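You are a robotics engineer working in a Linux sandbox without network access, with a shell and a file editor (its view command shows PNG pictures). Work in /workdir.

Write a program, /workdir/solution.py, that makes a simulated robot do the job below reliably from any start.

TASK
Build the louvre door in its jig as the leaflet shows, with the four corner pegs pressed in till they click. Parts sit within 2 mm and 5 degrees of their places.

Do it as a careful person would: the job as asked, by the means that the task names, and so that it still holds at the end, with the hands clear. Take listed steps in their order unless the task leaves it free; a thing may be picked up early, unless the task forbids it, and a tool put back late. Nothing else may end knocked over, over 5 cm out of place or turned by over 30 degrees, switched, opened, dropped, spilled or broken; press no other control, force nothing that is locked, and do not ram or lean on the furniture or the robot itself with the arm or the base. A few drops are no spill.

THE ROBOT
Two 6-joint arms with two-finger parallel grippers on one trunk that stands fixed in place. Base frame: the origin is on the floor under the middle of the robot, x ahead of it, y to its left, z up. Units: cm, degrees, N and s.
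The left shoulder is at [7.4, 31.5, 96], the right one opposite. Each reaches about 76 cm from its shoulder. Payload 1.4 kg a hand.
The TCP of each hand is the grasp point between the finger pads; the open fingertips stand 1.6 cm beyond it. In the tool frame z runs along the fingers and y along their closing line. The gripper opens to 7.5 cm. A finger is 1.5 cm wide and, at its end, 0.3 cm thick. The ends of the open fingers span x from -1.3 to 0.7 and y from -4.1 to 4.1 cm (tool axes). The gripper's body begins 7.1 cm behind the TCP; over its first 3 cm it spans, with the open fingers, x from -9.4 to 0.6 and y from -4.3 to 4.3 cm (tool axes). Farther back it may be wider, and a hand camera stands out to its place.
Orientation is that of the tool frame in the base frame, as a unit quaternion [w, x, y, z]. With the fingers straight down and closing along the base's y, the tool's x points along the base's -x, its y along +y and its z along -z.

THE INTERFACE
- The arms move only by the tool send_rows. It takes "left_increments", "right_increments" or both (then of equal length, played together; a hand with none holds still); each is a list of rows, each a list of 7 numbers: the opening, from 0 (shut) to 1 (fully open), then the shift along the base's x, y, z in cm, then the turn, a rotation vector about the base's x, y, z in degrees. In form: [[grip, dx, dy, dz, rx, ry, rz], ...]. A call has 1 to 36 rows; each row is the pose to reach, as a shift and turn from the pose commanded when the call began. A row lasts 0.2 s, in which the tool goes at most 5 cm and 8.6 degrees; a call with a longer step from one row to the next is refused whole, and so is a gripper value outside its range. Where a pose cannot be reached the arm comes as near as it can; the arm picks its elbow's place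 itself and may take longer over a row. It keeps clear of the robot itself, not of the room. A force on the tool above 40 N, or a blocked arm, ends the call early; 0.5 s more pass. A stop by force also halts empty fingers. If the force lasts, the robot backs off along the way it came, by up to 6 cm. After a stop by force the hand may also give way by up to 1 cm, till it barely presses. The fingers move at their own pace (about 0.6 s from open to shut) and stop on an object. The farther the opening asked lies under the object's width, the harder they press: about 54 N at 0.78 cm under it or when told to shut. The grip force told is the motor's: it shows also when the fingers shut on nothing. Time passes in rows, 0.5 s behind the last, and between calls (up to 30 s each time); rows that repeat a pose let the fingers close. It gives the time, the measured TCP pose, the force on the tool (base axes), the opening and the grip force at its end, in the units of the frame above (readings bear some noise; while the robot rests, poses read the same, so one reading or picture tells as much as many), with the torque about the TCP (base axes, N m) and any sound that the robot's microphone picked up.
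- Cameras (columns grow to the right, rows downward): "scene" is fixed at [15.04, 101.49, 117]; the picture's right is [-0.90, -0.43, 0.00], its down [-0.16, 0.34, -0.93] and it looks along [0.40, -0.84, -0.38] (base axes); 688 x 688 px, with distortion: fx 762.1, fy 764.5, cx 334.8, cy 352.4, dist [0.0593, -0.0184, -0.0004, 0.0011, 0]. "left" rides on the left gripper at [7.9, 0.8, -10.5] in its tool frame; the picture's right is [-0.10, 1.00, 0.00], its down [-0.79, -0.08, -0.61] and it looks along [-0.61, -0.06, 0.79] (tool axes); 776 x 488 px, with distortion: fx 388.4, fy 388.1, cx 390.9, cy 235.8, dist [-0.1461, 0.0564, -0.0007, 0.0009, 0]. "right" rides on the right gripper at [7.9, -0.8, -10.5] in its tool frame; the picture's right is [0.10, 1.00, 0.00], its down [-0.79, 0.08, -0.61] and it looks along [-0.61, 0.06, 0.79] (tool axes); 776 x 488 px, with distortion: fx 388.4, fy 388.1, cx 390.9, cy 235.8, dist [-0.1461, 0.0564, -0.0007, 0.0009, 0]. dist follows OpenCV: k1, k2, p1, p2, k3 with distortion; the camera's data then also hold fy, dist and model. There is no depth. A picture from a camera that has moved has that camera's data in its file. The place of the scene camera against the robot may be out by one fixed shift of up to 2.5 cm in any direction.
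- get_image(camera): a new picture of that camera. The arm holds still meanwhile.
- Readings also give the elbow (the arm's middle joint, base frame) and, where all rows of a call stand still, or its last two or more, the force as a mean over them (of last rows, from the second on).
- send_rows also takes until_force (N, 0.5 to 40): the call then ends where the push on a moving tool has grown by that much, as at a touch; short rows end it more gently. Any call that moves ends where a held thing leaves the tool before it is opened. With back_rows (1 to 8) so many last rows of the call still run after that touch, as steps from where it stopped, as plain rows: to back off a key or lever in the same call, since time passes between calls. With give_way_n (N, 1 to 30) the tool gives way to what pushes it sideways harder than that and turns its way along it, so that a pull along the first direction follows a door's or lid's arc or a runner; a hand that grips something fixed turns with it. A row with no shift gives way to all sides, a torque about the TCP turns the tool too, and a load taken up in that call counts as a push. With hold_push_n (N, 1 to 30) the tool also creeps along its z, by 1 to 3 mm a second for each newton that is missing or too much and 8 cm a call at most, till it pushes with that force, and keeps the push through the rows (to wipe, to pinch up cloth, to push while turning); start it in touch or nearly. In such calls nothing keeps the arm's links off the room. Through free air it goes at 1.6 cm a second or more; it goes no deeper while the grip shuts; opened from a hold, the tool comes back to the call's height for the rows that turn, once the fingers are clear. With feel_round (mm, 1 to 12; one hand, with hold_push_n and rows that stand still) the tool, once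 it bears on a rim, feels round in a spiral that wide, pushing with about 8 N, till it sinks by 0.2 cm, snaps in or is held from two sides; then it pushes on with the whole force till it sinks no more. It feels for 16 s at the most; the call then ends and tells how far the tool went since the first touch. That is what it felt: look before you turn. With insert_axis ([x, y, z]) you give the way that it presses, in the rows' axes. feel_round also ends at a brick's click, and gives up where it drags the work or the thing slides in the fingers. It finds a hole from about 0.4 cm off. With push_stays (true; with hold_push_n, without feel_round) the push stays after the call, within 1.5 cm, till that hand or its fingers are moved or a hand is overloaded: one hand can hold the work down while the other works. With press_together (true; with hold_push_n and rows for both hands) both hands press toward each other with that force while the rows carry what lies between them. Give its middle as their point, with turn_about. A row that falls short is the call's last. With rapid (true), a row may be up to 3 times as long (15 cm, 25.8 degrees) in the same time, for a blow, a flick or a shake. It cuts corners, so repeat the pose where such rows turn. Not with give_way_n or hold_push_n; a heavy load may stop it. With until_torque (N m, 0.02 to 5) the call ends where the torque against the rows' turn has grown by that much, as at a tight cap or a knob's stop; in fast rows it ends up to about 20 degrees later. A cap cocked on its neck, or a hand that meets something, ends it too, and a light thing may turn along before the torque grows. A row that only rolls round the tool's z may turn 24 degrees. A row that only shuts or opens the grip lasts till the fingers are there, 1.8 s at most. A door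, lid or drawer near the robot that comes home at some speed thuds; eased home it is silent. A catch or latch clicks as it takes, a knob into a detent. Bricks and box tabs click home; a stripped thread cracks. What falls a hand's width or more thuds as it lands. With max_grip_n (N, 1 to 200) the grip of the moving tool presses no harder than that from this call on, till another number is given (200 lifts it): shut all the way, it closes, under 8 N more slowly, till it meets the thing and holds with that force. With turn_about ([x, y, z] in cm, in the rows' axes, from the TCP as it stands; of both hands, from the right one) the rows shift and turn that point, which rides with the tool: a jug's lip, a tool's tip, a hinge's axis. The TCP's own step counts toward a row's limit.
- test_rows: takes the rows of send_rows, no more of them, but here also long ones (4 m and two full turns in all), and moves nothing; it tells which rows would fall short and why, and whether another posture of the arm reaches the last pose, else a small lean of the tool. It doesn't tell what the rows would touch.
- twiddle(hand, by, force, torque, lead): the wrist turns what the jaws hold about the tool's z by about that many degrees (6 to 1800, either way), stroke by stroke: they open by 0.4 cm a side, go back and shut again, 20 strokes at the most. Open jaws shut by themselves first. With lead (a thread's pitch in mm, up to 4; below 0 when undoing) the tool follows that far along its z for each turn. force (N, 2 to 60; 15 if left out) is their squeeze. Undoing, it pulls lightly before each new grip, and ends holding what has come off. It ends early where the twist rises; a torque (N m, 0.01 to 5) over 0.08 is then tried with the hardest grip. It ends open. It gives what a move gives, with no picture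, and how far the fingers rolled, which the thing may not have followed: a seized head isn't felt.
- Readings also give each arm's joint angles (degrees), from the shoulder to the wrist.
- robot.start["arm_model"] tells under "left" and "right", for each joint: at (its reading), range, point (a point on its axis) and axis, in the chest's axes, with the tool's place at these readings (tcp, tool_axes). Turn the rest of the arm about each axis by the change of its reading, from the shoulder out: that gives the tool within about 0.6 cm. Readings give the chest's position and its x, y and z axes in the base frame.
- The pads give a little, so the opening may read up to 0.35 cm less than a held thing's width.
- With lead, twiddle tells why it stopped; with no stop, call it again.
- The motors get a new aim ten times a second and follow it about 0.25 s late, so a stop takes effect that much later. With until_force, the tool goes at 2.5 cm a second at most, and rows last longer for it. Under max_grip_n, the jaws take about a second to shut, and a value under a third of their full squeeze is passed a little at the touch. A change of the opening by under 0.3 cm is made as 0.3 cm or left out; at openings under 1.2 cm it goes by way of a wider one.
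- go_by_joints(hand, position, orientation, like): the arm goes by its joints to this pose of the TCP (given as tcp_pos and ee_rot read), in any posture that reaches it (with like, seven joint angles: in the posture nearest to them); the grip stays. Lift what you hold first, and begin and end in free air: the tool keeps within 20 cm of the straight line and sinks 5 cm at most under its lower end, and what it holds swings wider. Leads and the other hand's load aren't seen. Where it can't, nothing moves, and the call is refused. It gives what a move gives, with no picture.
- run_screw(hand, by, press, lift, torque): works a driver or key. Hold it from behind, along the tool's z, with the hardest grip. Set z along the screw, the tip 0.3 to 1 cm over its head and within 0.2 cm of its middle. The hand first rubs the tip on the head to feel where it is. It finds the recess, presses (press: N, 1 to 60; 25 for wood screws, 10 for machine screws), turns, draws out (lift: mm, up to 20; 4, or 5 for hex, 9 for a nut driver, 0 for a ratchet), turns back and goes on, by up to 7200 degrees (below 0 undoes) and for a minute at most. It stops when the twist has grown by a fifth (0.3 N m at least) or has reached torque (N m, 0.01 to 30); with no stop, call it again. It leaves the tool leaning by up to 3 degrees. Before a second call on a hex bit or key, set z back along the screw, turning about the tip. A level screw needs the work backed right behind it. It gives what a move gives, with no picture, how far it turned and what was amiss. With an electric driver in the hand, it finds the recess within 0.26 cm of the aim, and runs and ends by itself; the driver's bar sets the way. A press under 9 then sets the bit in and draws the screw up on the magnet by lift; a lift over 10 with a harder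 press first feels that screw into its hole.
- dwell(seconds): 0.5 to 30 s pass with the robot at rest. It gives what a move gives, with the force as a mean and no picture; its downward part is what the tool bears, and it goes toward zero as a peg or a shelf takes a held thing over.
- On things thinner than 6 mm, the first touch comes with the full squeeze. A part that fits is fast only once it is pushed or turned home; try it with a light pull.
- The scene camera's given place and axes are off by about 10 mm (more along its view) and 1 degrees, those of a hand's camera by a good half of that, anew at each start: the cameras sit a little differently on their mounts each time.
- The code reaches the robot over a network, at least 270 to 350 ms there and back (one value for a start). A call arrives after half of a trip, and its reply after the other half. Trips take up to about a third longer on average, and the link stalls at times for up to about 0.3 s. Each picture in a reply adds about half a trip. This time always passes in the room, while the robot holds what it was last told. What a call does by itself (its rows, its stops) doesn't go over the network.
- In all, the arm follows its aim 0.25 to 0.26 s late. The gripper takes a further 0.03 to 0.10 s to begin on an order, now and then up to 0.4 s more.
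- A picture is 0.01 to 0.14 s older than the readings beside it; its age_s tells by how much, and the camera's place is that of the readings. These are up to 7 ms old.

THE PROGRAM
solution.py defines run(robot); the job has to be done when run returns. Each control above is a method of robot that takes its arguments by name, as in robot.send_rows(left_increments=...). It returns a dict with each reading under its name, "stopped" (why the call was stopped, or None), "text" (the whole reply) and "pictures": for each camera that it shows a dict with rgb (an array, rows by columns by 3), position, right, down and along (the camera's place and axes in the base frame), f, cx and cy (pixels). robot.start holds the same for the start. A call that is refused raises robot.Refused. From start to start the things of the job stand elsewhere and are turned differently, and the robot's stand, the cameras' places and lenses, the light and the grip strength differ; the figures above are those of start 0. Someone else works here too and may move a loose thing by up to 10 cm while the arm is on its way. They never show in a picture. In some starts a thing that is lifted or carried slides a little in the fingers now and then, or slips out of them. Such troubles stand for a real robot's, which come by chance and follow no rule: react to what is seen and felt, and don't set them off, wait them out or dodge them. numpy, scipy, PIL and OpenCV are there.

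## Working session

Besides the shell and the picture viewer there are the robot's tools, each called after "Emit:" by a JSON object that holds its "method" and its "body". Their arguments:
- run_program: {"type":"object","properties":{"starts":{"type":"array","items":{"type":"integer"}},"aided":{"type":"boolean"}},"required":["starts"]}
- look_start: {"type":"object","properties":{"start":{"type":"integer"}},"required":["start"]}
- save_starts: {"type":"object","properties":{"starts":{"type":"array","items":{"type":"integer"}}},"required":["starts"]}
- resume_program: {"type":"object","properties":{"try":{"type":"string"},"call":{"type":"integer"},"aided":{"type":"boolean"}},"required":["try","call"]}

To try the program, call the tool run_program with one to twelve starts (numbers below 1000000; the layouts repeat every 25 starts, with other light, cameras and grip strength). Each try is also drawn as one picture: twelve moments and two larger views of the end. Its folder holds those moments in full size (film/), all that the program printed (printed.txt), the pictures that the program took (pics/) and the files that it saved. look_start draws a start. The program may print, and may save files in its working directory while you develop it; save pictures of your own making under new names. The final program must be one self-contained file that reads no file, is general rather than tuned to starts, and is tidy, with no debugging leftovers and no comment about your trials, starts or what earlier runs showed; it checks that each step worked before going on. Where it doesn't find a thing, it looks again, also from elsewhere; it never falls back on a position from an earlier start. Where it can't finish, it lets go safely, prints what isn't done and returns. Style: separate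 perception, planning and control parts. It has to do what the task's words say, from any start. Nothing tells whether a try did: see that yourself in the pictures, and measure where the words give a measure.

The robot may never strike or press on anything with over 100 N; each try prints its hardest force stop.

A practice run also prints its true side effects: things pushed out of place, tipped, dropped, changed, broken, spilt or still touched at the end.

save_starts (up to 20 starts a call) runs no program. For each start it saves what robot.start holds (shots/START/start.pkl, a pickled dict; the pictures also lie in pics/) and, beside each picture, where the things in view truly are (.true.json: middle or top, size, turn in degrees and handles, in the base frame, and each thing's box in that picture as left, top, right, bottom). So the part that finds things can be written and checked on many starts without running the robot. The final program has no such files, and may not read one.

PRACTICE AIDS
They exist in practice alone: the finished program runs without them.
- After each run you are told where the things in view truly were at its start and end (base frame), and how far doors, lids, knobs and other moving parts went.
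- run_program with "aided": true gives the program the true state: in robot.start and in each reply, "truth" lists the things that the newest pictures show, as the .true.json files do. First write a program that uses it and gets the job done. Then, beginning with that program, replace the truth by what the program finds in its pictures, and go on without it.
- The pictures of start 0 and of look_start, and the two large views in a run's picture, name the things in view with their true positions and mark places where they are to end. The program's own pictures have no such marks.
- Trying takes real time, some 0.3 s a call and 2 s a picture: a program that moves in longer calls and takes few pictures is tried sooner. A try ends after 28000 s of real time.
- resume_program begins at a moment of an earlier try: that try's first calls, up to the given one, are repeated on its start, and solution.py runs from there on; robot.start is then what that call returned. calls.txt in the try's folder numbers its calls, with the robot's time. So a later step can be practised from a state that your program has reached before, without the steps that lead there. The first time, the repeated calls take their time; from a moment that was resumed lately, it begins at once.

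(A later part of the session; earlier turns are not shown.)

```bash
cd /workdir; cat src/j_handler.py
```

```text
# ======================================================================================
# Control: taking, laying down, inserting and pressing parts, and shifting the jig
# ======================================================================================

class Lost(Trouble):
    """A part is not where it should be."""

    def __init__(self, kind, near):
        super().__init__(f"a {kind.name} was lost")
        self.kind, self.near = kind, near


class Handler:
    def __init__(self, rig, scout):
        self.rig, self.scout, self.scene = rig, scout, rig.scene
        self.strokes = 0

    def pick(self, plan):
        """Take the part and lift it; from then on plan.held is its pose in the tool frame."""
        scene, part, kind = self.scene, plan.part, plan.part.kind
        away = part.way_out
        arm = self.rig.go(plan.hand, shift(*away * HOVER) @ part.pose @ inverse(plan.held), plan.opening)
        place = scene.sight_close(arm.look(), part, scene.obstacles(part))
        scene.parts.remove(part)
        if place is None and not part.sought:
            raise Lost(kind, part.pose[:3, 3])
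        if place is None and kind is not PEG:
            raise Trouble(f"what looked like a {kind.name} is none")
        part.pose = part.pose if place is None else place
        tool = part.pose @ inverse(plan.held)
        above = shift(*away * (kind.grip_depth + 0.5)) @ tool
        arm.move(above)
        arm.settle(above, tolerance=0.18)
        on_ground = abs(part.pose[2, 0]) < 0.7 if kind is PEG else away is UP and tilt(part.pose) > 20
        if on_ground:
            part.pose = shift(z=-arm.touch_down(tool)) @ part.pose
        else:
            arm.move(tool, step=0.8)
            arm.settle(tool, tolerance=0.2, tries=2)
        LOG("    at grip", to_twist(inverse(tool) @ arm.tool))  # dev
        if on_ground and kind is STRIP or plan.roll and kind is SLAT:
            arm.grip(0, max_grip_n=4)
            LOG(f"    light width {arm.width:.2f}", to_twist(inverse(tool) @ arm.tool))  # dev
        plan.held = centred(kind, inverse(arm.tool) @ part.pose)
        if plan.roll and kind is SLAT:
            arm.move(shift(*away * 1.6) @ tool, step=0.4)
        arm.grip(0, max_grip_n=200)
        if not arm.holds(plan.width):
            LOG(f"    width {arm.width:.2f}")  # dev
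            scene.failed_grips.append(tool)
            arm.grip(max(plan.opening, arm.width + 0.6))
            arm.move(shift(*away * HOVER) @ tool)
            raise Lost(kind, part.pose[:3, 3])
        scene.load = plan
        scene.vacated.setdefault(kind, []).append(part.pose)
        arm.move(shift(*away * HOVER) @ tool, step=1.2)
        if kind is SLAT and plan.width < 1 or kind is not PEG and scene.over_jig(part.pose):
            part.pose = spare_place(scene, plan)
        self.check_load()

    def check_load(self):
        load = self.scene.load
        arm = self.rig.arms[load.hand]
        if arm.width < load.width - 0.4:
            self.scene.load = None
            raise Lost(load.part.kind, (arm.tool @ load.held)[:3, 3])

    def carry(self, tool):
        """Bring the held part to this pose of the tool, and see how it sits in the fingers; gives a picture from there."""
        scene, load = self.scene, self.scene.load
        arm = self.rig.go(load.hand, shift(z=1.0) @ tool @ shift(-1.2 if load.part.kind is SLAT else 1.0, 0.6, 0))
        before = arm.look()
        arm.move(tool)
        view = arm.look()
        self.check_load()
        load.has_slid |= scene.sight_load(view.in_common(before))
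        return view

    def hand_over(self, seat):
        """Let the other hand take the held part, in a way that suits this seat."""
        scene, load = self.scene, self.scene.load
        plan = plan_hand_over(scene, load, seat)
        if plan is None:
            self.put_back()
            raise Trouble(f"the {seat.name} cannot be handed over")
        LOG("== hand over", round(plan.cost, 1), plan.part.pose[:3, 3], (plan.part.pose @ inverse(load.held))[:3, 2], (plan.part.pose @ inverse(plan.held))[:3, 2], "held", plan.held[:3, 3], plan.held[:3, 0])  # dev
        self.carry(plan.part.pose @ inverse(load.held))
        giver, taker = self.rig.arms[load.hand], self.rig.arms[plan.hand]
        part = Part(seat.kind, giver.tool @ load.held, spread(0.7, 0.7, 0.7, 3, 3, 3))
        others, tool = gripper_blocks(load.width).moved(giver.tool), part.pose @ inverse(plan.held)
        self.rig.join(plan.hand, tool @ shift(z=-DRAW_BACK), plan.opening, part.blocks)
        for back in (HOVER + 2, HOVER - 1):
            taker.move(tool @ shift(z=-back))
            place = scene.sight_close(taker.look(), part, others.moved(part.pose @ inverse(giver.tool @ load.held)))
            if place is None:
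                taker.move(tool @ shift(z=-DRAW_BACK))
                raise Trouble(f"the {seat.name} is not seen in the other hand")
            part.pose, part.cov, tool = place, spread(0.1, 0.1, 0.1, 1, 1, 1), place @ inverse(plan.held)
        taker.settle(tool @ shift(z=-2.2), tolerance=0.18)
        taker.move(tool, step=0.8)
        taker.settle(tool, tolerance=0.2, tries=2)
        plan.held = centred(seat.kind, inverse(taker.tool) @ part.pose)
        LOG("    at grip", to_twist(inverse(tool) @ taker.tool))  # dev
        taker.grip(0, max_grip_n=200)
        taken = taker.holds(plan.width)
        leaver = giver if taken else taker
        leaver.grip(leaver.width + 1.6)
        leaver.move(leaver.tool @ shift(z=-DRAW_BACK))
        if not taken:
            raise Trouble(f"the other hand did not get hold of the {seat.name}")
        plan.part.pose, scene.load = spare_place(scene, plan), plan
        self.check_load()

    def sight_target(self, tool, sure):
        """Look at the held part and at the door from this pose; gives the picture and the jig's pose as it shows it."""
        view = self.carry(tool)
        return view, self.scout.sight_jig(view, 0.5 if sure else 0.7)

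    def release(self, away):
        """Ease off, open and draw back this way."""
        load, self.scene.load = self.scene.load, None
        arm = self.rig.arms[load.hand]
        tool = arm.tool
        arm.move(tool)
        arm.grip(load.width + (0.5 if load.part.kind is SLAT else 1.2))
        arm.move(shift(*away * HOVER) @ tool, step=1.0)
        return arm.look()

    def lay_down(self, place):
        """Put the held part down with this pose, and see how it has come to lie."""
        load, kind = self.scene.load, self.scene.load.part.kind
        arm = self.rig.go(load.hand, shift(z=HOVER / 2) @ place @ inverse(load.held))
        arm.settle(shift(z=HOVER / 2) @ place @ inverse(load.held))
        arm.move(shift(z=-0.35) @ place @ inverse(load.held), step=0.7)
        self.check_load()
        view = self.release(UP)
        part = Part(kind, place, carry_spread(spread(0.4, 0.8, 0.04, 0.5, 0.5, 1 + 10 / kind.size[0]), pose(matrix=place[:3, :3].T @ level(place)[:3, :3])))
        fit = self.scene.follow(part, [view], self.scene.obstacles())
        LOG(f"    laid v{view.number}", fit and (fit.count, round(fit.share, 2), to_twist(inverse(place) @ fit.pose)))  # dev
        if fit is None:
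            raise Lost(kind, place[:3, 3])
        self.scene.add(part)

    def relay(self, sure):
        """Lay the held part on the jig's panel."""
        load = self.scene.load
        _, jig = self.sight_target(shift(z=HOVER) @ self.scene.jig @ load.target @ inverse(load.held), sure)
        self.lay_down(jig @ load.target)

    def put_back(self):
        """Put the held part down where it was taken."""
        load = self.scene.load
        self.carry(shift(z=HOVER) @ load.part.pose @ inverse(load.held))
        self.lay_down(load.part.pose)

    def insert(self, sure):
        """Lead the held part into its seat and let go of it there."""
        scene, load = self.scene, self.scene.load
        seat, kind = load.seat, load.part.kind

        def home():
            return seat.turned_like(seat.pose, load.target)

        def stations(jig):
            return jig @ seat.stations(home() @ inverse(load.held))

        def off():  # dev
            t, p = jig @ home(), arm.tool @ load.held  # dev
            s = (jig @ seat.pose)[:3, :3]  # dev
            return np.r_[s.T @ (p[:3, 3] - t[:3, 3]), s.T @ rotvec(p[:3, :3] @ t[:3, :3].T)]  # dev

        arm = self.rig.arms[load.hand]
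        aside = shift(-1.8 * (kind is SLAT))  # a slat's pale end is seen best against the dark panel
        for _ in range({SLAT: 1, PEG: 3}.get(kind, 2)):  # a slat that hangs up swivels in the fingers, and has to be taken anew
            view, jig = self.sight_target(shift(z=1.0) @ stations(scene.jig)[0] @ aside, sure)
            scene.sight_guides(view, jig, seat)
            above, *onward = path = stations(jig)
            if load.has_slid and not all(map(arm.reaches, path)):
                break
            arm.move(above, step=0.8)
            arm.settle(above, apply(load.held, kind.corners), tolerance=0.15)
            LOG("   above  ", off())  # dev
            for count, tool in enumerate(onward):
                if not (arm.push(tool, -3 * UP) if kind is PEG and count else arm.move(tool, step=0.4)):
                    break
                LOG("   station", off())  # dev
            self.check_load()
            shown, away = scene.sight_strained(arm.look()), jig[:3, :3] @ seat.way_out
            LOG("   DEPTH", seat.name, round(seat.height_of(inverse(jig) @ arm.tool @ load.held), 2), shown is not None and round(seat.height_of(inverse(shown) @ arm.tool @ load.held), 2))  # dev
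            if seat.height_of(inverse(jig if shown is None else shown) @ arm.tool @ load.held) < (0.62 if kind is STRIP else 0.45):
                seat.note(seat.pose)
                return self.release(away)
            seat.misses += 1
            arm.move(shift(*away * ((above - arm.tool)[:3, 3] @ away + 1)) @ arm.tool, step=0.8)
        self.put_back()
        raise Trouble(f"the {seat.name} does not go in")

    def press(self, point):
        """Press on a point of the door with the shut fingertips; gives a picture from there and whether it clicked."""
        scene = self.scene
        hand, tool = next(press_poses(scene, point), (None, None))
        if hand is None:
            raise Trouble("the place to press on is out of reach")
        arm = self.rig.go(hand, shift(z=3) @ scene.jig @ tool, opening=0)
        tool = self.scout.sight_jig(arm.look()) @ tool
        arm.move(shift(z=0.7) @ tool)
        arm.settle(shift(z=0.7) @ tool)
        clicked = arm.press(tool)
        arm.move(arm.tool, step=1.0)
        arm.move(shift(z=3) @ tool, step=1.0)
        return arm.look(), clicked

    def grasp_jig(self, arm, tool):
        """From above it, see where the jig is and grip it with this pose of the tool in its frame; gives the jig's pose or None."""
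        jig = self.scene.sight_jig(arm.look())
        if jig is not None:
            arm.move(shift(z=2) @ jig @ tool)
            arm.settle(shift(z=2) @ jig @ tool)
            arm.move(jig @ tool, step=0.8)
            arm.settle(jig @ tool, tolerance=0.2, tries=2)
            arm.grip(0, max_grip_n=200)
        return jig

    def turn_jig(self):
        """Lift the empty jig with both hands and turn it toward the way that the leaflet shows it."""
        scene, arms, opening = self.scene, self.rig.arms, CORNER_WIDTH + 1.2
        paths = plan_turn(scene)
        if paths is None:
            raise Trouble("the jig cannot be turned round")
        grips = {hand: inverse(scene.jig) @ path[0] for hand, path in paths.items()}
        self.rig.go("right", shift(z=HOVER) @ paths["right"][0], opening)
        self.rig.join("left", shift(z=HOVER) @ paths["left"][0], opening)
        try:
            if all(self.grasp_jig(arm, grips[hand]) is not None and arm.holds(CORNER_WIDTH) for hand, arm in arms.items()):
                paths = {hand: path @ inverse(path[0]) @ arms[hand].tool for hand, path in paths.items()}
                send({arms[hand]: list(map(arms[hand].as_read, path)) for hand, path in paths.items()})
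                for hand, arm in arms.items():
                    LOG("   turned", hand, round(arm.width, 2), to_twist(inverse(paths[hand][-1]) @ arm.tool), arm.force)  # dev
                    if arm.holds(CORNER_WIDTH):
                        arm.move(shift(z=(paths[hand][-1] - arm.tool)[2, 3]) @ arm.tool, step=0.8)
                        scene.calibration.forget_jig(arm.tool @ inverse(grips[hand]))
        finally:
            for arm in arms.values():
                arm.grip(opening)
                arm.move(shift(z=HOVER) @ arm.tool, step=1.0)
        self.scout.find_jig("left")

    def shift_jig(self, seat):
        """Slide the jig on its mat, stroke by stroke, to where the arms reach this seat."""
        scene = self.scene
        for tolerance in (1.6, 1.0, 1.0, 1.2, 1.6):
            goal, free = working_place(scene, seat), [hand for hand in HANDS if self.rig.carried(hand) is None]
            if jig_miss(scene.jig, goal) < tolerance or self.strokes > 24 or not (stroke := plan_haul(scene, goal, free)):
                return
            LOG("   jig", scene.jig[:2, 3], round(heading(scene.jig), 1), "miss", round(jig_miss(scene.jig, goal), 1))  # dev
            hand, tool, opening, end = stroke
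            self.strokes += 1
            arm = self.rig.go(hand, shift(z=HOVER) @ scene.jig @ tool, opening)
            jig = self.grasp_jig(arm, tool)
            if jig is not None:
                held = inverse(arm.tool) @ jig
                arm.haul(end @ inverse(jig @ tool) @ arm.tool)
                scene.calibration.forget_jig(arm.tool @ held)
                arm.grip(opening)
                arm.move(shift(z=HOVER) @ arm.tool, step=1.0)
            self.scout.find_jig(hand)
```

```bash
cd /workdir; cat src/k_job.py src/i_scout.py
```

```text
# ======================================================================================
# The job
# ======================================================================================

class Job:
    def __init__(self, robot):
        self.rig = Rig(robot)
        self.scene, self.scout = self.rig.scene, Scout(self.rig)
        self.handler = Handler(self.rig, self.scout)

    def fetch(self, seat):
        """Take up a part for this seat."""
        plan = plan_next(self.scene, seat)
        if plan is None:
            self.scout.survey_anew(seat.kind)
            plan = plan_next(self.scene, seat)
        if plan is None:
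            raise Trouble(f"there is no {seat.kind.name} in reach")
        LOG("==", seat.name, plan.hand, "cost", round(plan.cost, 1), "to seat" if plan.seat else "to hand" if plan.target is None else "to rest", plan.part.pose[:3, 3], "roll", plan.roll, "held", plan.held[:3, 3], plan.held[:3, 0])  # dev
        taken_from = plan.part.pose
        self.handler.pick(plan)
        if seat.kind is SLAT and plan.seat and plan.cost > 7 and np.linalg.norm((plan.part.pose - taken_from)[:2, 3]) > 2.5:
            self.handler.put_back()  # into a handier slot of the rack, for a better grip

    def looks_at(self, seat, view):
        """This picture, if any, and then more of them from round the seat; a slat must not be seen edge-on."""
        hand = view.hand if view else HANDS[int((self.scene.jig @ seat.pose)[1, 3] < 0)]
        yield from [view] if view and seat.kind is not SLAT else []
        for yaw, pitch in ((-65, -8), (-110, 0), (-40, -15)) if seat.kind is SLAT else ((-40, 15), (-85, 15), (0, 15)):
            yield self.rig.look_at(hand, (self.scene.jig @ seat.pose)[:3, 3], 20 if seat.kind is PEG else 26, yaw * SIDE[hand], pitch)

    def inspect(self, seat, first_view=None):
        """See how the part in this seat sits; one that has gone astray counts as loose again."""
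        scene, kind, amiss = self.scene, seat.kind, []
        for view in self.looks_at(seat, first_view):
            jig = scene.sight_jig(view) if view is first_view else self.scout.sight_jig(view)
            fit = None if jig is None else scene.sight_in_seat(view, jig, seat)
            LOG(f"  RESULT {seat.name} v{view.number}", fit and (fit.count, round(fit.share, 2), to_twist(inverse(seat.turned_like(seat.nominal, fit.pose)) @ fit.pose), round(seat.height_of(fit.pose), 2)))  # dev
            if fit and seat.height_of(fit.pose) < 0.25:
                return seat.note(fit.pose)
            amiss += [fit] if fit else []
            if len(amiss) > 1 and amiss[0].share + amiss[1].share > 1.4:
                break
        seat.taken, seat.presses = None, 0
        if not amiss:
            raise Lost(kind, (scene.jig @ seat.pose)[:3, 3])
        fit = max(amiss, key=lambda fit: fit.merit)
        scene.add(Part(kind, scene.jig @ fit.pose, fit.cov))
        raise Trouble(f"the {seat.name} does not sit right")

    def advance(self, seat, sure):
        """Do the next thing that this seat needs."""
        self.handler.shift_jig(seat)
        if abs(heading(self.scene.jig)) > 45:
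            self.handler.turn_jig()
        elif seat.taken is None:
            if self.scene.load is None:
                self.fetch(seat)
            elif self.scene.load.target is None:
                self.handler.hand_over(seat)
            elif self.scene.load.seat is None:
                self.handler.relay(sure)
            else:
                self.inspect(seat, self.handler.insert(sure))
                seat.done = seat.kind is not PEG
        elif seat.kind is PEG:
            view, clicked = self.handler.press(seat.taken[:3, 3] + (0, 0, PegShape.HALF))
            seat.presses += 1
            self.inspect(seat, view)
            seat.done = clicked or seat.presses > 1 and seat.taken[2, 3] < 2.2
        else:
            self.inspect(seat)
            seat.done = True

    def fill(self, seat):
        """Work on this seat till its part is home; what goes wrong is cleared up and tried anew."""
        troubles = 0
        for _ in range(40):
            if seat.done:
                return
            try:
                try:
                    self.advance(seat, sure=troubles > 0)
                except Trouble:
                    if self.scene.load:
                        self.handler.check_load()
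                    raise
            except Lost as lost:
                LOG("LOST", lost, lost.near)  # dev
                self.scout.search(lost.kind, lost.near)
            except Trouble as trouble:
                LOG("TROUBLE", trouble)  # dev
                troubles += 1
                if troubles > 5:
                    raise
        raise Trouble(f"the {seat.name} is not in")

    def review(self, step):
        """Look over the parts of a step once more; those that this picture does not bear out count as not done."""
        scene = self.scene
        hand = min(self.rig.busy, default="left")
        view = self.rig.look_at(hand, scene.jig[:3, 3] - (2, 0, 0), 32, -20 * SIDE[hand], 10)
        jig = scene.sight_jig(view)
        for seat in step:
            fit = None if jig is None else scene.sight_in_seat(view, jig, seat)
            LOG(f"  review {seat.name} v{view.number}", fit and (fit.count, round(fit.share, 2), round(seat.height_of(fit.pose), 2)))  # dev
            seat.done = fit is not None and seat.height_of(fit.pose) < 0.3

    def build(self):
        if self.scene.first_jig is None:  # dev
            self.scout.calibrate()
            for hand in ("right", "left"):
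                self.scout.survey(hand)
        for step in self.scene.steps:
            if all(seat.done for seat in step) and step is not self.scene.steps[-1]: continue  # dev
            for seat in step:
                if not seat.done: checkpoint(self)  # dev
                self.fill(seat)
            if step[0].kind is not PEG:
                self.review(step)
                for seat in step:
                    self.fill(seat)

    def finish(self):
        """Put down what is still held, and take the hands away."""
        with contextlib.suppress(Trouble):
            if self.scene.load:
                self.handler.put_back()
        with contextlib.suppress(Trouble):
            if self.scene.load:
                self.handler.lay_down(spare_place(self.scene, self.scene.load))
        for hand in HANDS:
            with contextlib.suppress(Trouble):
                self.rig.park(hand)


def run(robot):
    job = Job(robot)
    try:
        job.build()
    except Trouble as trouble:
        print(f"Stopped: {trouble}.")
    finally:
        job.finish()
    undone = [seat.name for seat in job.scene.seats if not seat.done]
    print("Not done: " + ", ".join(undone) if undone else "The louvre door is built.")


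# ======================================================================================
# Control: both arms, and looking round with them
# ======================================================================================

class Rig:
    """The two arms over the bench; only one of them works at a time."""

    def __init__(self, robot):
        self.scene = Scene(Calibration())
        self.arms = {hand: Arm(robot, hand, self.scene.calibration) for hand in HANDS}
        self.busy = set(HANDS)

    def carried(self, hand):
        load = self.scene.load
        return load.points if load and load.hand == hand else None

    def go(self, hand, tool, opening=NARROW):
        """Bring a hand to this pose, with the other one out of the way."""
        self.park(OTHER[hand])
        self.busy.add(hand)
        self.arms[hand].travel(tool, self.scene.obstacles(), self.carried(hand), opening)
        return self.arms[hand]

    def join(self, hand, tool, opening, others=None):
        """Bring an empty hand to this pose while the other one stays where it is."""
        other = self.arms[OTHER[hand]]
        obstacles = self.scene.obstacles() + gripper_blocks(other.width).moved(other.tool) + (others or Blocks())
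        self.busy.add(hand)
        self.arms[hand].travel(tool, obstacles, None, opening)

    def park(self, hand):
        if hand in self.busy:
            tool = shift(26, 48 * SIDE[hand], 96) @ pointing(20 * SIDE[hand], 10)
            self.arms[hand].travel(tool, self.scene.obstacles(), self.carried(hand), NARROW)
            self.busy.remove(hand)

    def look_at(self, hand, target, distance, yaw, pitch=0.0, roll=0.0, unlike=()):
        """A picture of the target from about this distance and side, and from elsewhere than these other pictures."""
        arm, obstacles = self.arms[hand], self.scene.obstacles()
        for tool in viewpoints(target, distance, yaw, pitch, roll):
            eye = (tool @ arm.mount)[:3, 3]
            if tool[2, 3] > 81 and joint_room(backward(hand, tool)) > 0 and arm.reaches(tool) \
                    and all(np.linalg.norm(view.camera[:3, 3] - eye) > 4 for view in unlike) \
                    and not CHEST.hide(np.array([target]), eye, slack=-1.5)[0] \
                    and working_gap(self.scene, hand, tool, NARROW, obstacles) > 0 \
                    and clearance(tool, NARROW, obstacles, self.carried(hand)) > 2.5:
                return self.go(hand, tool).look()
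        raise Trouble("no place to look from")


# How each kind of part is laid out for the job: the kinds that look alike, their rolls, the heights of their tops.
LAID_OUT = {
    "right": [((RAIL, LEFT_STILE, RIGHT_STILE), (0,), (77.7, 76.8)), ((TRAY,), (0,), (75.9,))],
    "left": [((STRIP,), (0, 180, 40, -40), (76.9, 76, 75)), ((SLAT,), (0,), (77.7,))],
}
# Where to look for them: the place from the jig, the distance, yaw and pitch.
STATIONS = {
    "right": ((-15, -22, 34, 0), (0, -22, 34, 0), (14, -22, 34, 0, 10), (14, -45, 34, 0, 10),
              (0, -45, 34, 0), (-15, -45, 34, 0), (0, -36, 32, 80), (0, -22, 28, 80, 10)),
    "left": ((-10, 32, 34, 0), (6, 32, 34, 0), (0, 44, 32, -80), (0, 25, 30, -80)),
}


PEG_STATIONS = ((-15, -27, 26, 0), (-4, -27, 26, 0), (7, -27, 26, 0), (17, -27, 26, 0, 10), (17, -48, 26, 0, 10),
                (7, -48, 26, 0), (-4, -48, 26, 0), (-15, -48, 26, 0), (-14, -40, 26, 80), (-14, -24, 26, 80))


class Scout:
    """Finds things by looking round with the hands' cameras."""

    def __init__(self, rig):
        self.rig, self.scene = rig, rig.scene
        self.lost_at = {}

    def calibrate(self):
        """Find the cameras on the hands, the jig, and the errors of both arms."""
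        for hand, arm in self.rig.arms.items():
            wide = (arm.robot.start["pictures"][hand], arm.width)
            self.rig.park(hand)
            arm.find_camera([wide, (arm.look().picture, arm.width)])
        self.find_jig()
        self.scene.mark_out()
        for hand in ("right", "left"):
            side = SIDE[hand]
            for x, y, distance, yaw, pitch, roll in ((-4, 0, 30, -25, 10, 0), (-5, 4, 27, -90, 10, -20), (4, 4, 25, -85, 20, 30),
                                                     (-3, 0, 26, 10, 30, 0), (-8, 6, 24, 40, -5, 0)):
                target = self.scene.jig[:3, 3] + (x, y * side, 0)
                view = self.rig.look_at(hand, target, distance, yaw * side, pitch, roll * side)
                jig = self.scene.sight_jig(view)
                if jig is None:
                    self.find_jig(hand)
                else:
                    self.scene.weigh_corners(view, jig)
        if self.scene.red_at_foot < 0:
            self.scene.calibration.state[-1] += 180
        self.scene.first_jig = self.scene.jig

    def find_jig(self, hand=None):
        """Look for the jig from high up: with this hand where it last was, then all over the bench's middle."""
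        places = [(hand, *self.scene.jig[:2, 3] - (3, 0))] if hand else []
        for by, x, y in places + [("right", 44, 2), ("left", 40, 10), ("right", 32, -10), ("left", 52, 20), ("right", 52, -15)]:
            view = self.rig.look_at(by, (x, y, JIG_FLOOR), 36, -25 * SIDE[by], 5)
            if self.scene.find_jig(view, [self.scene.jig] if hand else []) is not None:
                return
        raise Trouble("the jig was not found")

    def sight_jig(self, view, least_share=0.5):
        """The jig's pose as this picture shows it; if it isn't there, it is looked for and the step has to begin anew."""
        jig = self.scene.sight_jig(view, least_share)
        if jig is None:
            self.find_jig(view.hand)
            raise Trouble("the jig had to be found anew")
        return jig

    def pictures(self, hand, stations):
        views = []
        for x, y, *how in stations:
            with contextlib.suppress(Trouble):
                views.append(self.rig.look_at(hand, (x, y, 76), *how, unlike=views))
        return views

    def overview(self, hand, stations):
        """Pictures from these stations round the jig, kept off the robot's chest."""
        x0, y0 = self.scene.first_jig[:2, 3]
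        return self.pictures(hand, [(max(x0 + x, 26 if abs(how[1]) < 45 else 20), y0 + y, *how) for x, y, *how in stations])

    def survey(self, hand):
        """Note the parts that lie on this hand's side of the jig."""
        views = self.overview(hand, STATIONS[hand])
        for kinds, rolls, heights in LAID_OUT[hand]:
            self.scene.discover(views, kinds, rolls, heights)

    def survey_pegs(self):
        """Pegs are small and have the bench's colour: look from low down."""
        views = self.overview("right", PEG_STATIONS)
        self.confirm("right", PEG, self.scene.candidates(views, (PEG,), (0,), (75.4,)))

    def confirm(self, hand, kind, guesses):
        """Look closely at the likeliest of these readings of missing parts; notes and gives those that are borne out."""
        scene, checked, likely, sure, found = self.scene, [], [], [], []
        for guess in scene.best_of(guesses):
            if len(sure) >= scene.missing(kind) or len(checked) >= scene.missing(kind) + 4:
                break
            near = any(guess.overlaps(part) or np.linalg.norm((guess.pose - part.pose)[:2, 3]) < 1.5 * (kind is PEG) for part in checked)
            if guess.looks and guess.merit > -8 and not near:
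                across = heading(guess.pose) % 180 - 90
                stations = [(19, yaw * SIDE[hand], pitch) for yaw, pitch in ((15, -5), (-70, 15))] if kind is PEG else \
                    [(27, across + yaw, pitch) for yaw, pitch in ((25, -10), (-25, 10))]
                close = self.pictures(hand, [(*guess.pose[:2, 3], *how) for how in stations])
                checked.append(part := scene.reconsider(guess, close))
                firm = guess.share > kind.least_share + 0.11 and guess.merit > 40
                if part.share > kind.least_share + (-0.03 if firm else 0.1):
                    likely.append(part)
                if part.share > 0.72 and part.looks > 1 and not any(map(part.overlaps, sure + scene.parts)):
                    sure.append(part)
                LOG("   close", kind.name, guess.pose[:3, 3], round(guess.share, 2), round(guess.merit), "->", checked[-1].pose[:3, 3], checked[-1].pose[:3, 0], round(checked[-1].share, 2), round(checked[-1].merit), [v.number for v in close])  # dev
        for part in scene.best_of(likely):
            scene.add(part)
            found.append(part)
        return found

    def survey_anew(self, kind):
        """Forget where the loose parts of this kind were seen, and look for them again."""
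        self.scene.parts = [part for part in self.scene.parts if part.kind is not kind]
        if kind is PEG:
            self.survey_pegs()
        else:
            self.survey("left" if kind in (SLAT, STRIP) else "right")
        if kind in self.lost_at and not self.scene.known(kind):
            self.search(kind, self.lost_at[kind])

    def search(self, kind, near):
        """Look for a part of this kind round the place where it last was; it may lie in any way, on anything."""
        x, y = self.lost_at[kind] = near[:2]
        hand = HANDS[int(y < 0)]
        for stations in (((0, 0, 30, 0), (0, 0, 28, -70 * SIDE[hand], 10), (0, 0, 24, -30 * SIDE[hand], 15)),
                         ((-9, 9, 30, 0), (9, 9, 30, 0), (9, -9, 30, 0), (-9, -9, 30, 0), (0, 0, 36, 20 * SIDE[hand]))):
            views = self.pictures(hand, [(x + dx, y + dy, *how) for dx, dy, *how in stations])
            if found := self.confirm(hand, kind, self.scene.strays(views, kind)):
                for part in found:
                    part.sought = True
                return
```

```bash
cd /workdir; cat src/h_control.py src/e_scene.py
```

```text
# ======================================================================================
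# Control: one arm with its gripper and camera
# ======================================================================================

FULL_OPENING, NARROW = 7.5, 1.3
FLEX = 0.08  # cm per N by which the arm bends without its motors reading it
JOINT_LAG = np.array([0.1, 0.33, 0.15, 0.2, 0.2, 0.1])


def send(moves, **options):
    """One call for one arm or for both in step, each with its poses as read; gives the number of rows, or 0 if any fell short."""
    robot, aims = next(iter(moves)).robot, {arm: arm.aim for arm in moves}
    rows = {f"{arm.hand}_increments": arm.rows(readings) for arm, readings in moves.items()}
    try:
        reply = robot.send_rows(**rows, **options)
    except robot.Refused as refusal:
        for arm in moves:
            arm.aim = aims[arm]
        raise Trouble(f"a move was refused: {refusal}") from refusal
    fell_short = reply["stopped"] or any("out of reach" in key for key in reply)
    for arm in moves:
        arm.note(reply)
        if fell_short:
            arm.aim, arm.lead = arm.reading, np.zeros(6)
    return 0 if fell_short else min(map(len, rows.values()))


class Arm:
    """Moves are given as true poses of the tool; the calibration turns them into what the motors read."""

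    def __init__(self, robot, hand, calibration):
        self.robot, self.hand, self.calibration = robot, hand, calibration
        self.note(robot.start)
        self.aim, self.lead, self.opening = self.reading, np.zeros(6), self.width
        self.given_mount = inverse(self.reading) @ picture_pose(robot.start["pictures"][hand])
        self.mount = self.given_mount

    def note(self, reply):
        w, x, y, z = reply[f"{self.hand}_ee_rot"]
        self.reading = pose(reply[f"{self.hand}_tcp_pos"], Rotation.from_quat([x, y, z, w]).as_matrix())
        self.width, self.force, self.reply = reply[f"{self.hand}_gripper_width"], reply[f"{self.hand}_contact_force"], reply

    @property
    def tool(self):
        return self.calibration.truly(self.hand, self.reading)

    def as_read(self, tool):
        return self.calibration.as_read(self.hand, tool)

    def reaches(self, tool, room=2.0):
        return joint_room(backward(self.hand, self.as_read(tool))) > room

    def rows(self, readings):
        """Rows for as many of these poses as one call takes; each joint is led by what friction holds it back."""
        def led(reading):
            joints = backward(self.hand, reading)
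            return forward(self.hand, joints + self.lead) @ inverse(forward(self.hand, joints)) @ reading

        start, rows = led(self.aim), []
        for reading in readings[:36]:
            if np.linalg.norm(rotvec(reading[:3, :3] @ start[:3, :3].T)) > 125:
                break
            change = backward(self.hand, reading) - backward(self.hand, self.aim)
            self.aim, self.lead = reading, np.clip(self.lead + 2 * change, -JOINT_LAG, JOINT_LAG)
            at = led(reading)
            rows.append(np.r_[self.opening / FULL_OPENING, at[:3, 3] - start[:3, 3], rotvec(at[:3, :3] @ start[:3, :3].T)])
        return np.round(rows, 4).tolist()

    def play(self, readings, **options):
        """Send these poses as rows; tells whether they all ran."""
        while readings:
            if not (count := send({self: readings}, **options)):
                return False
            readings = readings[count:]
        return True

    def trace(self, tools, step=2.0, **options):
        """Go through these poses in straight lines."""
        return self.play(self.bridge(map(self.as_read, tools), step), **options)

    def move(self, tool, step=2.0, **options):
        return self.trace([tool], step, **options)

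    def miss(self, tool, points):
        return np.linalg.norm(apply(self.tool, points) - apply(tool, points), axis=1).max()

    def settle(self, tool, points=((0, 0, FINGER_TIP),), tolerance=0.12, tries=4):
        """In free air: correct the aim until these points of the tool are where they should be."""
        for _ in range(tries):
            if self.miss(tool, points) < tolerance:
                break
            self.aim = between(self.aim, self.reading, 0.65)
            self.move(tool)

    def push(self, tool, force):
        """Aim so far beyond this pose that the fingertips, held there, push with this force."""
        reading = self.as_read(tool)
        joints = backward(self.hand, reading)
        aim = forward(self.hand, joints + give(self.hand, joints, force)) @ inverse(forward(self.hand, joints)) @ reading
        return self.play(self.bridge([aim], 0.6))

    def touch_down(self, tool):
        """Lower the tool to this pose and on, till it bears on something; tells how much lower that lay."""
        for depth in (0.45, 0.85, 1.25):
            self.move(shift(z=-depth) @ tool, step=0.5)
            sunk = tool[2, 3] - self.tool[2, 3]
            if sunk < depth - 0.22:
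                break
        return max(0.0, sunk - 0.3)

    def haul(self, end):
        """Drag what the fingers hold to this pose, with as much force as that takes."""
        start = wanted = here = self.tool
        way, force = (end - start)[:3, 3], np.zeros(3)
        length = np.linalg.norm(way)
        for _ in range(int(length) + 16):
            here = shift(*-FLEX * force) @ self.tool
            gone = (here - start)[:3, 3] @ way / length
            force += 1.5 * (wanted - here)[:3, 3]
            LOG("   haul", round(gone, 1), force, (wanted - here)[:3, 3], self.force)  # dev
            wanted = between(start, end, np.clip((gone + 1.2) / length, 0, 1))
            if gone > length - 0.25 or np.linalg.norm(force) > 30 or not self.push(shift(*FLEX * force) @ wanted, force):
                break
        self.move(here, step=1.0)

    def press(self, tool):
        """Bear down from this pose ever harder, following what gives way; tells whether it clicked."""
        wanted, force = tool, 0.0
        for _ in range(24):
            force = max(0.0, force + 6 * min(0.55, self.tool[2, 3] - wanted[2, 3]))
            wanted = shift(z=self.tool[2, 3] - 0.55 - tool[2, 3]) @ tool
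            moved = self.push(wanted, -force * UP)
            LOG("   press", round(force, 1), apply(self.tool, (0, 0, 1.6)) - apply(tool, (0, 0, 1.6)), self.force)  # dev
            if "snap" in self.reply.get("heard", ""):
                return True
            if not moved or force > 42 or self.force[2] > 32 or np.linalg.norm((self.tool - tool)[:2] @ FINGERTIPS[:, 3]) > 1.6:
                break
        return False

    def holds(self, width):
        """Whether the shut fingers have something of this width between them; the pads give a little."""
        return abs(self.width - width + 0.12) < 0.3

    def grip(self, opening, **options):
        self.opening = opening
        self.play([self.aim], **options)

    def travel(self, tool, obstacles, load, opening):
        """Go by the shortest free way to a pose (a little lower, if need be), carrying these points or else with this opening."""
        def gap(reading, width=max(self.width, opening)):
            return min(clearance(self.calibration.truly(self.hand, reading), width, obstacles, load), clearance(reading, width, CHEST))

        ends = [self.as_read(shift(z=-drop) @ tool) for drop in (0, 0.8, 1.6, 2.4)]
        end = next((end for end in ends if joint_room(backward(self.hand, end)) > 0.5 and (end is ends[0] or gap(end) > 0.3)), ends[0])
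        needed, tried = min(1.2, gap(self.aim) - 0.1, gap(end) - 0.1), []
        for path in routes(self.hand, self.aim, end):
            tried.append((min(map(gap, path)), path))
            if tried[-1][0] > needed:
                break
        least, path = max(tried, key=lambda entry: entry[0])
        if least < min(needed, 0):
            raise Trouble("no free way for the arm")
        rows = self.bridge(path + [end])
        if load is None:  # the fingers close up only once nothing is between them
            hemmed_in = list(itertools.takewhile(lambda row: gap(row, opening) < 0.5, [self.aim, *rows[:-1]]))
            if opening < self.width - 0.3 and hemmed_in and self.play(rows[:len(hemmed_in)]):
                rows = rows[len(hemmed_in):]
            self.opening = opening
        if not self.play(rows):
            if load is not None or "left the tool" not in str(self.reply["stopped"]):
                self.back_off()
                raise Trouble("the arm was stopped on its way")
            self.travel(tool, obstacles, load, opening)

    def back_off(self):
        """Move a little toward where the arm has most room."""
        out = (self.tool[:3, 3] - arm_base(self.hand)) * (1, 1, 0)
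        out *= np.sign(32 - np.linalg.norm(out)) / np.linalg.norm(out)
        return any(self.move(shift(*way) @ self.tool) for way in (3 * out + 2.5 * UP, 4 * out, 3 * UP))

    def bridge(self, path, step=4.3):
        """The same path with rows put in where a step is too long."""
        rows = [self.aim]
        for reading in path:
            move = to_twist(inverse(rows[-1]) @ reading)
            count = int(max(np.linalg.norm(move[:3]) / step, np.linalg.norm(move[3:]) / min(6.8, 3 * step))) + 1
            rows += [between(rows[-1], reading, row / count) for row in range(1, count + 1)]
        return rows[1:]

    def look(self):
        picture = self.robot.get_image(camera=self.hand)["pictures"][self.hand]
        self.reading = picture_pose(picture) @ inverse(self.given_mount)
        return View(picture, self.tool, self.mount, self.width, self.hand, self.reading)

    def find_camera(self, pictures):
        """Find where the camera truly sits from the fingers in these pictures, each given with its opening."""
        prior = carry_spread(spread(0.3, 0.3, 0.8, 0.35, 0.35, 0.35), self.given_mount)
        place, cov = np.eye(4), prior
        for picture, opening in pictures:
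            fit = locate(View(picture, np.eye(4), self.given_mount), finger_shape(self.hand, opening), place, cov, searches=4)
            if fit.share > 0.6:
                place, cov = fit.pose, fit.cov
        self.mount = inverse(place) @ self.given_mount
        return cov is not prior


# ======================================================================================
# Perception: the jig and the parts on the bench
# ======================================================================================

JIG = jig_shape()
CHEST = sum((Blocks.box((-5.6, -2.3, -11), (5.6, 2.3, 5), pose(arm_base(hand), rot(z=angle)))
             for hand in HANDS for angle in range(0, 180, 45)), Blocks.box((-15, -43.8, 79), (16.3, 43.8, 85.2)))
ARM_NOISE = spread(0.08, 0.08, 0.08, 0.15, 0.15, 0.15)
PLAY = spread(0.03, 0.03, 0.01, 0.05, 0.03, 0.15)


class Scene:
    """What is known about the bench."""

    def __init__(self, calibration):
        self.calibration, self.parts, self.steps = calibration, [], leaflet_steps()
        self.load, self.vacated, self.failed_grips = None, {}, []
        self.fixtures = CHEST + Blocks.box((0, -120, 60), (120, 120, BENCH))
        self.first_jig, self.red_at_foot = None, 0.0

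    @property
    def jig(self):
        return self.calibration.jig()

    @property
    def seats(self):
        return list(itertools.chain(*self.steps))

    def door(self, without=None):
        """The jig with the parts in it as one shape."""
        shape = Shape()
        shape.include(JIG, np.eye(4))
        for seat in self.seats:
            if seat.taken is not None and seat is not without:
                shape.include(seat.kind.shape, seat.taken)
        return shape

    def mark_out(self):
        """The work is laid out round the jig; the leaflet leans back on a stand behind it, and a wall may be at the bench's end."""
        self.first_jig = self.jig
        middle = shift(*self.jig[:2, 3], BENCH)
        self.fixtures += Blocks.box((0, -29, -1), (12, 29, 32), middle @ shift(22) @ turn(y=24))
        self.fixtures += Blocks.box((-80, -90, 0), (80, -76, 80), middle)

    def in_work_area(self, place):
        x, y = (place - self.first_jig)[:2, 3]
        return -30 < x < 22 and abs(y) < 62

    def loose(self, *without):
        return sum((part.blocks for part in self.parts if part not in without), Blocks())

    def obstacles(self, *without):
        return self.fixtures + self.door().blocks.moved(self.jig) + self.loose(*without)

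    def over_jig(self, place):
        return (np.abs(inverse(self.jig) @ place)[:2, 3] < (15, 12.5)).all()

    def known(self, kind):
        return [part for part in self.parts if part.kind is kind]

    def missing(self, kind):
        return kind.count - len(self.known(kind)) - sum(seat.kind is kind and seat.taken is not None for seat in self.seats)

    def arm_doubt(self, view, place):
        """Covariance of a pose in a picture that stems from the arm, as a twist about that pose."""
        if view.doubt is None:
            view.doubt = self.calibration.tool_spread(view.hand, backward(view.hand, view.reading)) + 2 * ARM_NOISE
        return carry_spread(view.doubt, inverse(place) @ view.tool)

    # ---- the jig

    def find_jig(self, view, expected=()):
        """Search the whole picture for the jig."""
        self.calibration.hold_jig()
        colour = is_jig_green if self.steps[0][0].taken is None else is_jig_or_door
        guesses = [guess @ turn(z=90 * round((heading(self.jig) - heading(guess)) / 90))
                   for guess in itertools.islice(propose([view], (16.1, 13.3), colour, JIG_FLOOR), 3)]
        guesses += [guess @ turn(z=90) for guess in guesses[:2] if self.first_jig is None]
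        fits = [locate(view, self.door(), guess, self.arm_doubt(view, guess) + spread(2.5, 2.5, 0.1, 0.1, 0.1, 5),
                       self.hiding(view), searches=3, enough=0.76) for guess in [*guesses, *expected]]
        LOG("    find jig", [(fit.count, round(fit.share, 2), fit.pose[:2, 3].round(1).tolist()) for fit in fits])  # dev
        fits = [fit for fit in fits if fit.share > 0.6 and fit.count > 90]
        if not fits:
            return None
        fit = max(fits, key=lambda fit: fit.merit)
        self.calibration.forget_jig(fit.pose)
        return self.learn(view, fit)

    def hiding(self, view):
        """What may hide the door in this picture."""
        load = self.load
        held = load.part.kind.shape.blocks.moved(view.tool @ load.held) if load and load.hand == view.hand else Blocks()
        return held + self.loose() + CHEST

    def sight_jig(self, view, least_share=0.5):
        """The jig's pose as this picture shows it, or None."""
        self.calibration.loosen_jig(0.04, 0.08)
        fit = locate(view, self.door(), self.jig, self.arm_doubt(view, self.jig), self.hiding(view), enough=0.72)
        LOG(f"    door v{view.number} n={fit.count} s={fit.share:.2f}", to_twist(inverse(view.tool) @ self.jig @ inverse(fit.pose) @ view.tool))  # dev
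        if fit.share < least_share or fit.count < 30:
            return None
        return self.learn(view, fit)

    def sight_strained(self, view):
        """The jig's pose in a picture taken while the arm bears on it and bends, or None; that teaches nothing."""
        cov = self.arm_doubt(view, self.jig) + spread(0.25, 0.25, 0.25, 0.4, 0.4, 0.4)
        fit = locate(view, self.door(), self.jig, cov, self.hiding(view), enough=0.72)
        LOG(f"    strained v{view.number} n={fit.count} s={fit.share:.2f}", to_twist(inverse(self.jig) @ fit.pose))  # dev
        return fit.pose if fit.share > 0.6 and fit.count > 25 else None

    def learn(self, view, fit):
        tool_in_jig = inverse(fit.pose) @ view.tool
        cov = carry_spread(2 * np.linalg.inv(fit.information + 0.1 * np.eye(6)), inverse(tool_in_jig)) + ARM_NOISE
        self.calibration.learn(view.hand, backward(view.hand, view.reading), tool_in_jig, cov)
        view.tool = self.calibration.truly(view.hand, view.reading)
        return view.tool @ inverse(tool_in_jig)

    def weigh_corners(self, view, jig):
        """Gather evidence on which end of the jig has the red corners."""
        for end, side in itertools.product(BOTH, BOTH):
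            points = apply(jig, [(end * 15.3, side * y, 1.0) for y in (9.5, 10.3, 11.0)]
                           + [(end * x, side * 12.3, 1.0) for x in (12.5, 13.3, 14.0)])
            red, green, _ = view.colours(points[view.shows(points)]).T
            self.red_at_foot -= end * np.sum((red - green) / (red + green + 1) - 0.2)

    def sight_seated(self, view, jig, seat, guess, cov):
        """Fit a part that lies in the jig; the poses are in the jig's frame."""
        fit = locate(view, seat.kind.shape, jig @ guess, cov, self.hiding(view) + self.door(seat).blocks.moved(jig))
        fit.pose = inverse(jig) @ fit.pose
        return fit

    def sight_in_seat(self, view, jig, seat):
        """The fit of the part that was put into this seat, or None."""
        kind = seat.kind
        covs = [spread(0.8, 0.08, 0.08, 0.01, 2, 2)] if kind is PEG else \
            [spread(0.12, 0.1, 0.15, 1, 0.6, 0.5), spread(0.5, 0.4, 0.8, 5, 3, 2)]
        fits = [self.sight_seated(view, jig, seat, seat.taken, cov) for cov in covs]
        LOG("      in seat", [(fit.count, round(fit.share, 2)) for fit in fits])  # dev
        fit = fits[0] if fits[0].share > fits[-1].share - 0.12 else fits[-1]
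        return fit if fit.share > kind.least_share and fit.count > 12 else None

    def sight_guides(self, view, jig, seat):
        """The parts that lead another one in have some play in the jig."""
        for guide in seat.guides:
            fit = self.sight_seated(view, jig, guide, guide.taken, PLAY)
            if fit.share > 0.6:
                guide.taken = level(fit.pose, guide.nominal[2, 3])

    # ---- loose parts

    def follow(self, part, views, others, most=4):
        """Correct a part's pose by each picture that shows it; gives its pose as the last of them shows it."""
        def cover(view):
            return (view.shows(part.spine) / np.linalg.norm(part.spine - view.camera[:3, 3], axis=1)).mean()

        shown = None
        for view in sorted((view for view in views if cover(view) > 0.003), key=cover, reverse=True)[:most]:
            total = part.cov + self.arm_doubt(view, part.pose)
            fit = locate(view, part.kind.shape, part.pose, total, others, searches=1 + 2 * (len(views) == 1))
            move = to_twist(inverse(part.pose) @ fit.pose)
            coloured = part.kind.coloured(view, fit.pose, others) if len(views) > 1 else 1.0
            part.hits += coloured * fit.count - move @ np.linalg.solve(total, move)
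            part.seen += len(fit.seen)
            if coloured * fit.share > 0.4 and fit.count > 12:
                gain, shown = part.cov @ np.linalg.inv(total), fit
                part.pose = part.pose @ from_twist(gain @ move)
                part.cov, part.looks = part.cov - gain @ (total - fit.cov) @ gain.T, part.looks + 1
            elif part.seen > 100 and part.share < 0.3:
                break
        return shown

    def sight_close(self, view, part, others):
        """The part's pose as a picture from just above it shows it, or None."""
        kind, length, cov = part.kind, part.kind.size[0], part.cov + self.arm_doubt(view, part.pose)
        narrow, wide = spread(0.07 * length, 0.05, 0.05, 0, 0, 0), spread(0.3 * length, 0.4, 0.3, 0, 8 / length, 10 / length)
        fit, _ = locate_either(view, kind.shape, part.pose, cov + narrow, cov + wide, others)
        LOG(f"    part v{view.number}", fit.count, round(fit.share, 2), to_twist(inverse(part.pose) @ fit.pose))  # dev
        return fit.pose if fit.share > min(kind.least_share, 0.6) - 0.05 and fit.count > 12 else None

    def candidates(self, views, kinds, rolls, heights):
        """Parts of these like kinds, rolled about their length by one of these angles, that the pictures may show."""
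        first, others, missing = kinds[0], self.obstacles(), sum(map(self.missing, kinds))
        length, width, depth = np.take(first.size, [0, 2, 1] if rolls[0] % 180 else [0, 1, 2])
        cov = spread(0.1 * length + 0.3, 0.3, *first.askew, 1 + 10 / length)
        clear = []
        for group in [views] + [[view] for view in views]:
            if len(clear) >= missing + (first is PEG and missing):
                return
            for height in heights:
                tops = (top for top in propose(group, (min(length, 11.2), width), first.has_colour, height)
                        if self.in_work_area(top) and others.distance(top[None, :3, 3])[0] > 0.2 + 0.6 * (first is SLAT))
                for top in itertools.islice(tops, missing + 3):
                    tries = [Part(kind, top @ shift(z=-depth) @ turn(z=yaw) @ turn(x=roll), carry_spread(cov, turn(x=-roll)))
                             for kind in kinds for roll in rolls for yaw in ((0,) if kind.symmetries[1:] else (0, 180))]
                    if any(map(tries[0].overlaps, clear)):
                        continue
                    for part in tries:
                        self.follow(part, views, others)
                    best = max(tries, key=lambda part: part.merit)
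                    if np.median(others.distance(best.spine)) > depth - 0.7:
                        clear += [best] if best.share > first.least_share + 0.15 and best.looks >= 2 else []
                        yield best

    def reconsider(self, part, views):
        """The best reading of a part that may lean in any way, by all these pictures."""
        kind, others, length = part.kind, self.obstacles(), part.kind.size[0]
        wide = spread(0.3 + 0.08 * length, 0.4, 0.6, 0.01 if kind is PEG else 20, 2 + 30 / length, 1 + 25 / length)
        starts, tries = [part.pose] * 4, [part.pose]
        if kind is PEG:
            starts += [level(part.pose) @ turn(z=yaw) @ turn(y=dip) for yaw in range(0, 360, 45) for dip in (25, 65)]
        else:
            starts += [part.pose @ turn(x=roll) for roll in (40, -40)]
            wide = carry_spread(wide, pose(matrix=part.pose[:3, :3].T @ level(part.pose)[:3, :3]))
        for start in starts:
            tries.append(search_pose(views, kind.shape, search_pose(views, kind.shape, start, wide, others), wide / 6, others))
        tries = [Part(kind, place, wide / 12) for place in tries]
        if kind is PEG:
            flat = spread(0.4, 0.4, 0.4, 0.01, 0.5, 18)
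            tries += [Part(kind, search_pose(views, kind.shape, level(part.pose), flat, others), flat / 12) for _ in range(2)]
        for again in tries:
            self.follow(again, views, others, most=5)
        return max((again for again in tries if again.rests_on(others)), default=Part(kind, part.pose, wide),
                   key=lambda again: again.merit - 40 * again.unsteadiness(others))

    def best_of(self, parts):
        """These readings of missing parts, best first, as long as any is missing and no known part has that place."""
        for part in sorted(parts, key=lambda part: -part.merit):
            if self.missing(part.kind) > 0 and not any(map(part.overlaps, self.parts)):
                yield part

    def add(self, part):
        """Note a loose part; it cannot be inside what it lies on."""
        up = np.abs(part.pose[2, :3])
        depth = PegShape.RADIUS if part.kind is PEG and up[0] < 0.7 else np.min(part.kind.size / np.maximum(up, 1e-6))
        below = part.pose[:3, 3] - np.outer(np.arange(0, depth, 0.02), UP)
        part.pose = shift(z=0.02 * np.sum(self.obstacles().distance(below) < 0)) @ part.pose
        self.parts.append(part)
        LOG(f"  found {part.kind.name} {part.pose[:3, 3]} yaw {heading(part.pose):.0f} tilt {tilt(part.pose):.0f} share {part.share:.2f}")  # dev

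    def discover(self, views, kinds, rolls, heights):
        """Note the parts of these kinds that are still missing and that the pictures show."""
        for part in self.best_of(self.candidates(views, kinds, rolls, heights)):
            if part.share > part.kind.least_share + 0.05 and part.looks >= 2:
                self.add(part)

    def strays(self, views, kind):
        """Readings of a part of this kind that may have come to lie in any way and on anything."""
        guesses, readings = [], []
        for rolls, heights in kind.lies:
            guesses += self.candidates(views, (kind,), rolls, heights)
        for guess in self.best_of(guesses):
            if len(readings) < 8 and not any(part.share > 0.72 and guess.overlaps(part) for part in readings):
                readings.append(self.reconsider(guess, views))
        return readings

    # ---- the part in the hand

    def sight_load(self, view):
        """Correct the held part's pose in the tool frame; tells whether it has slid in the fingers."""
        kind, held = self.load.part.kind, self.load.held
        wobble = 3 if kind is STRIP else 0.7
        steady, loose = (carry_spread(cov, inverse(held) @ shift(z=1.0))
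                         for cov in (spread(0.16, 0.04, 0.1, 0.5, 0.6, 0.5), spread(0.5, 0.04, 0.5, wobble, 7, wobble)))
        fit, slid = locate_either(view, kind.shape, view.tool @ held, steady, loose, handicap={SLAT: 25, PEG: 5}.get(kind, 1))
        if fit.share < 0.4:
            swivelled = (view.tool @ shift(z=1) @ turn(y=angle) @ shift(z=-1) @ held for angle in (15, -15, 30, -30, 45, -45))
            fits = [locate(view, kind.shape, guess, loose) for guess in swivelled]
            LOG("      swivelled", [(fit.count, round(fit.share, 2)) for fit in fits])  # dev
            fit, slid = max((fit for fit in fits if fit.share > 0.55 and fit.count > 12), key=lambda fit: fit.merit, default=fit), True
        LOG(f"    held v{view.number} n={fit.count} s={fit.share:.2f}", to_twist(inverse(held) @ inverse(view.tool) @ fit.pose), "SLID" * slid)  # dev
        if fit.share > 0.4:
            self.load.held = inverse(view.tool) @ fit.pose
        return slid
```

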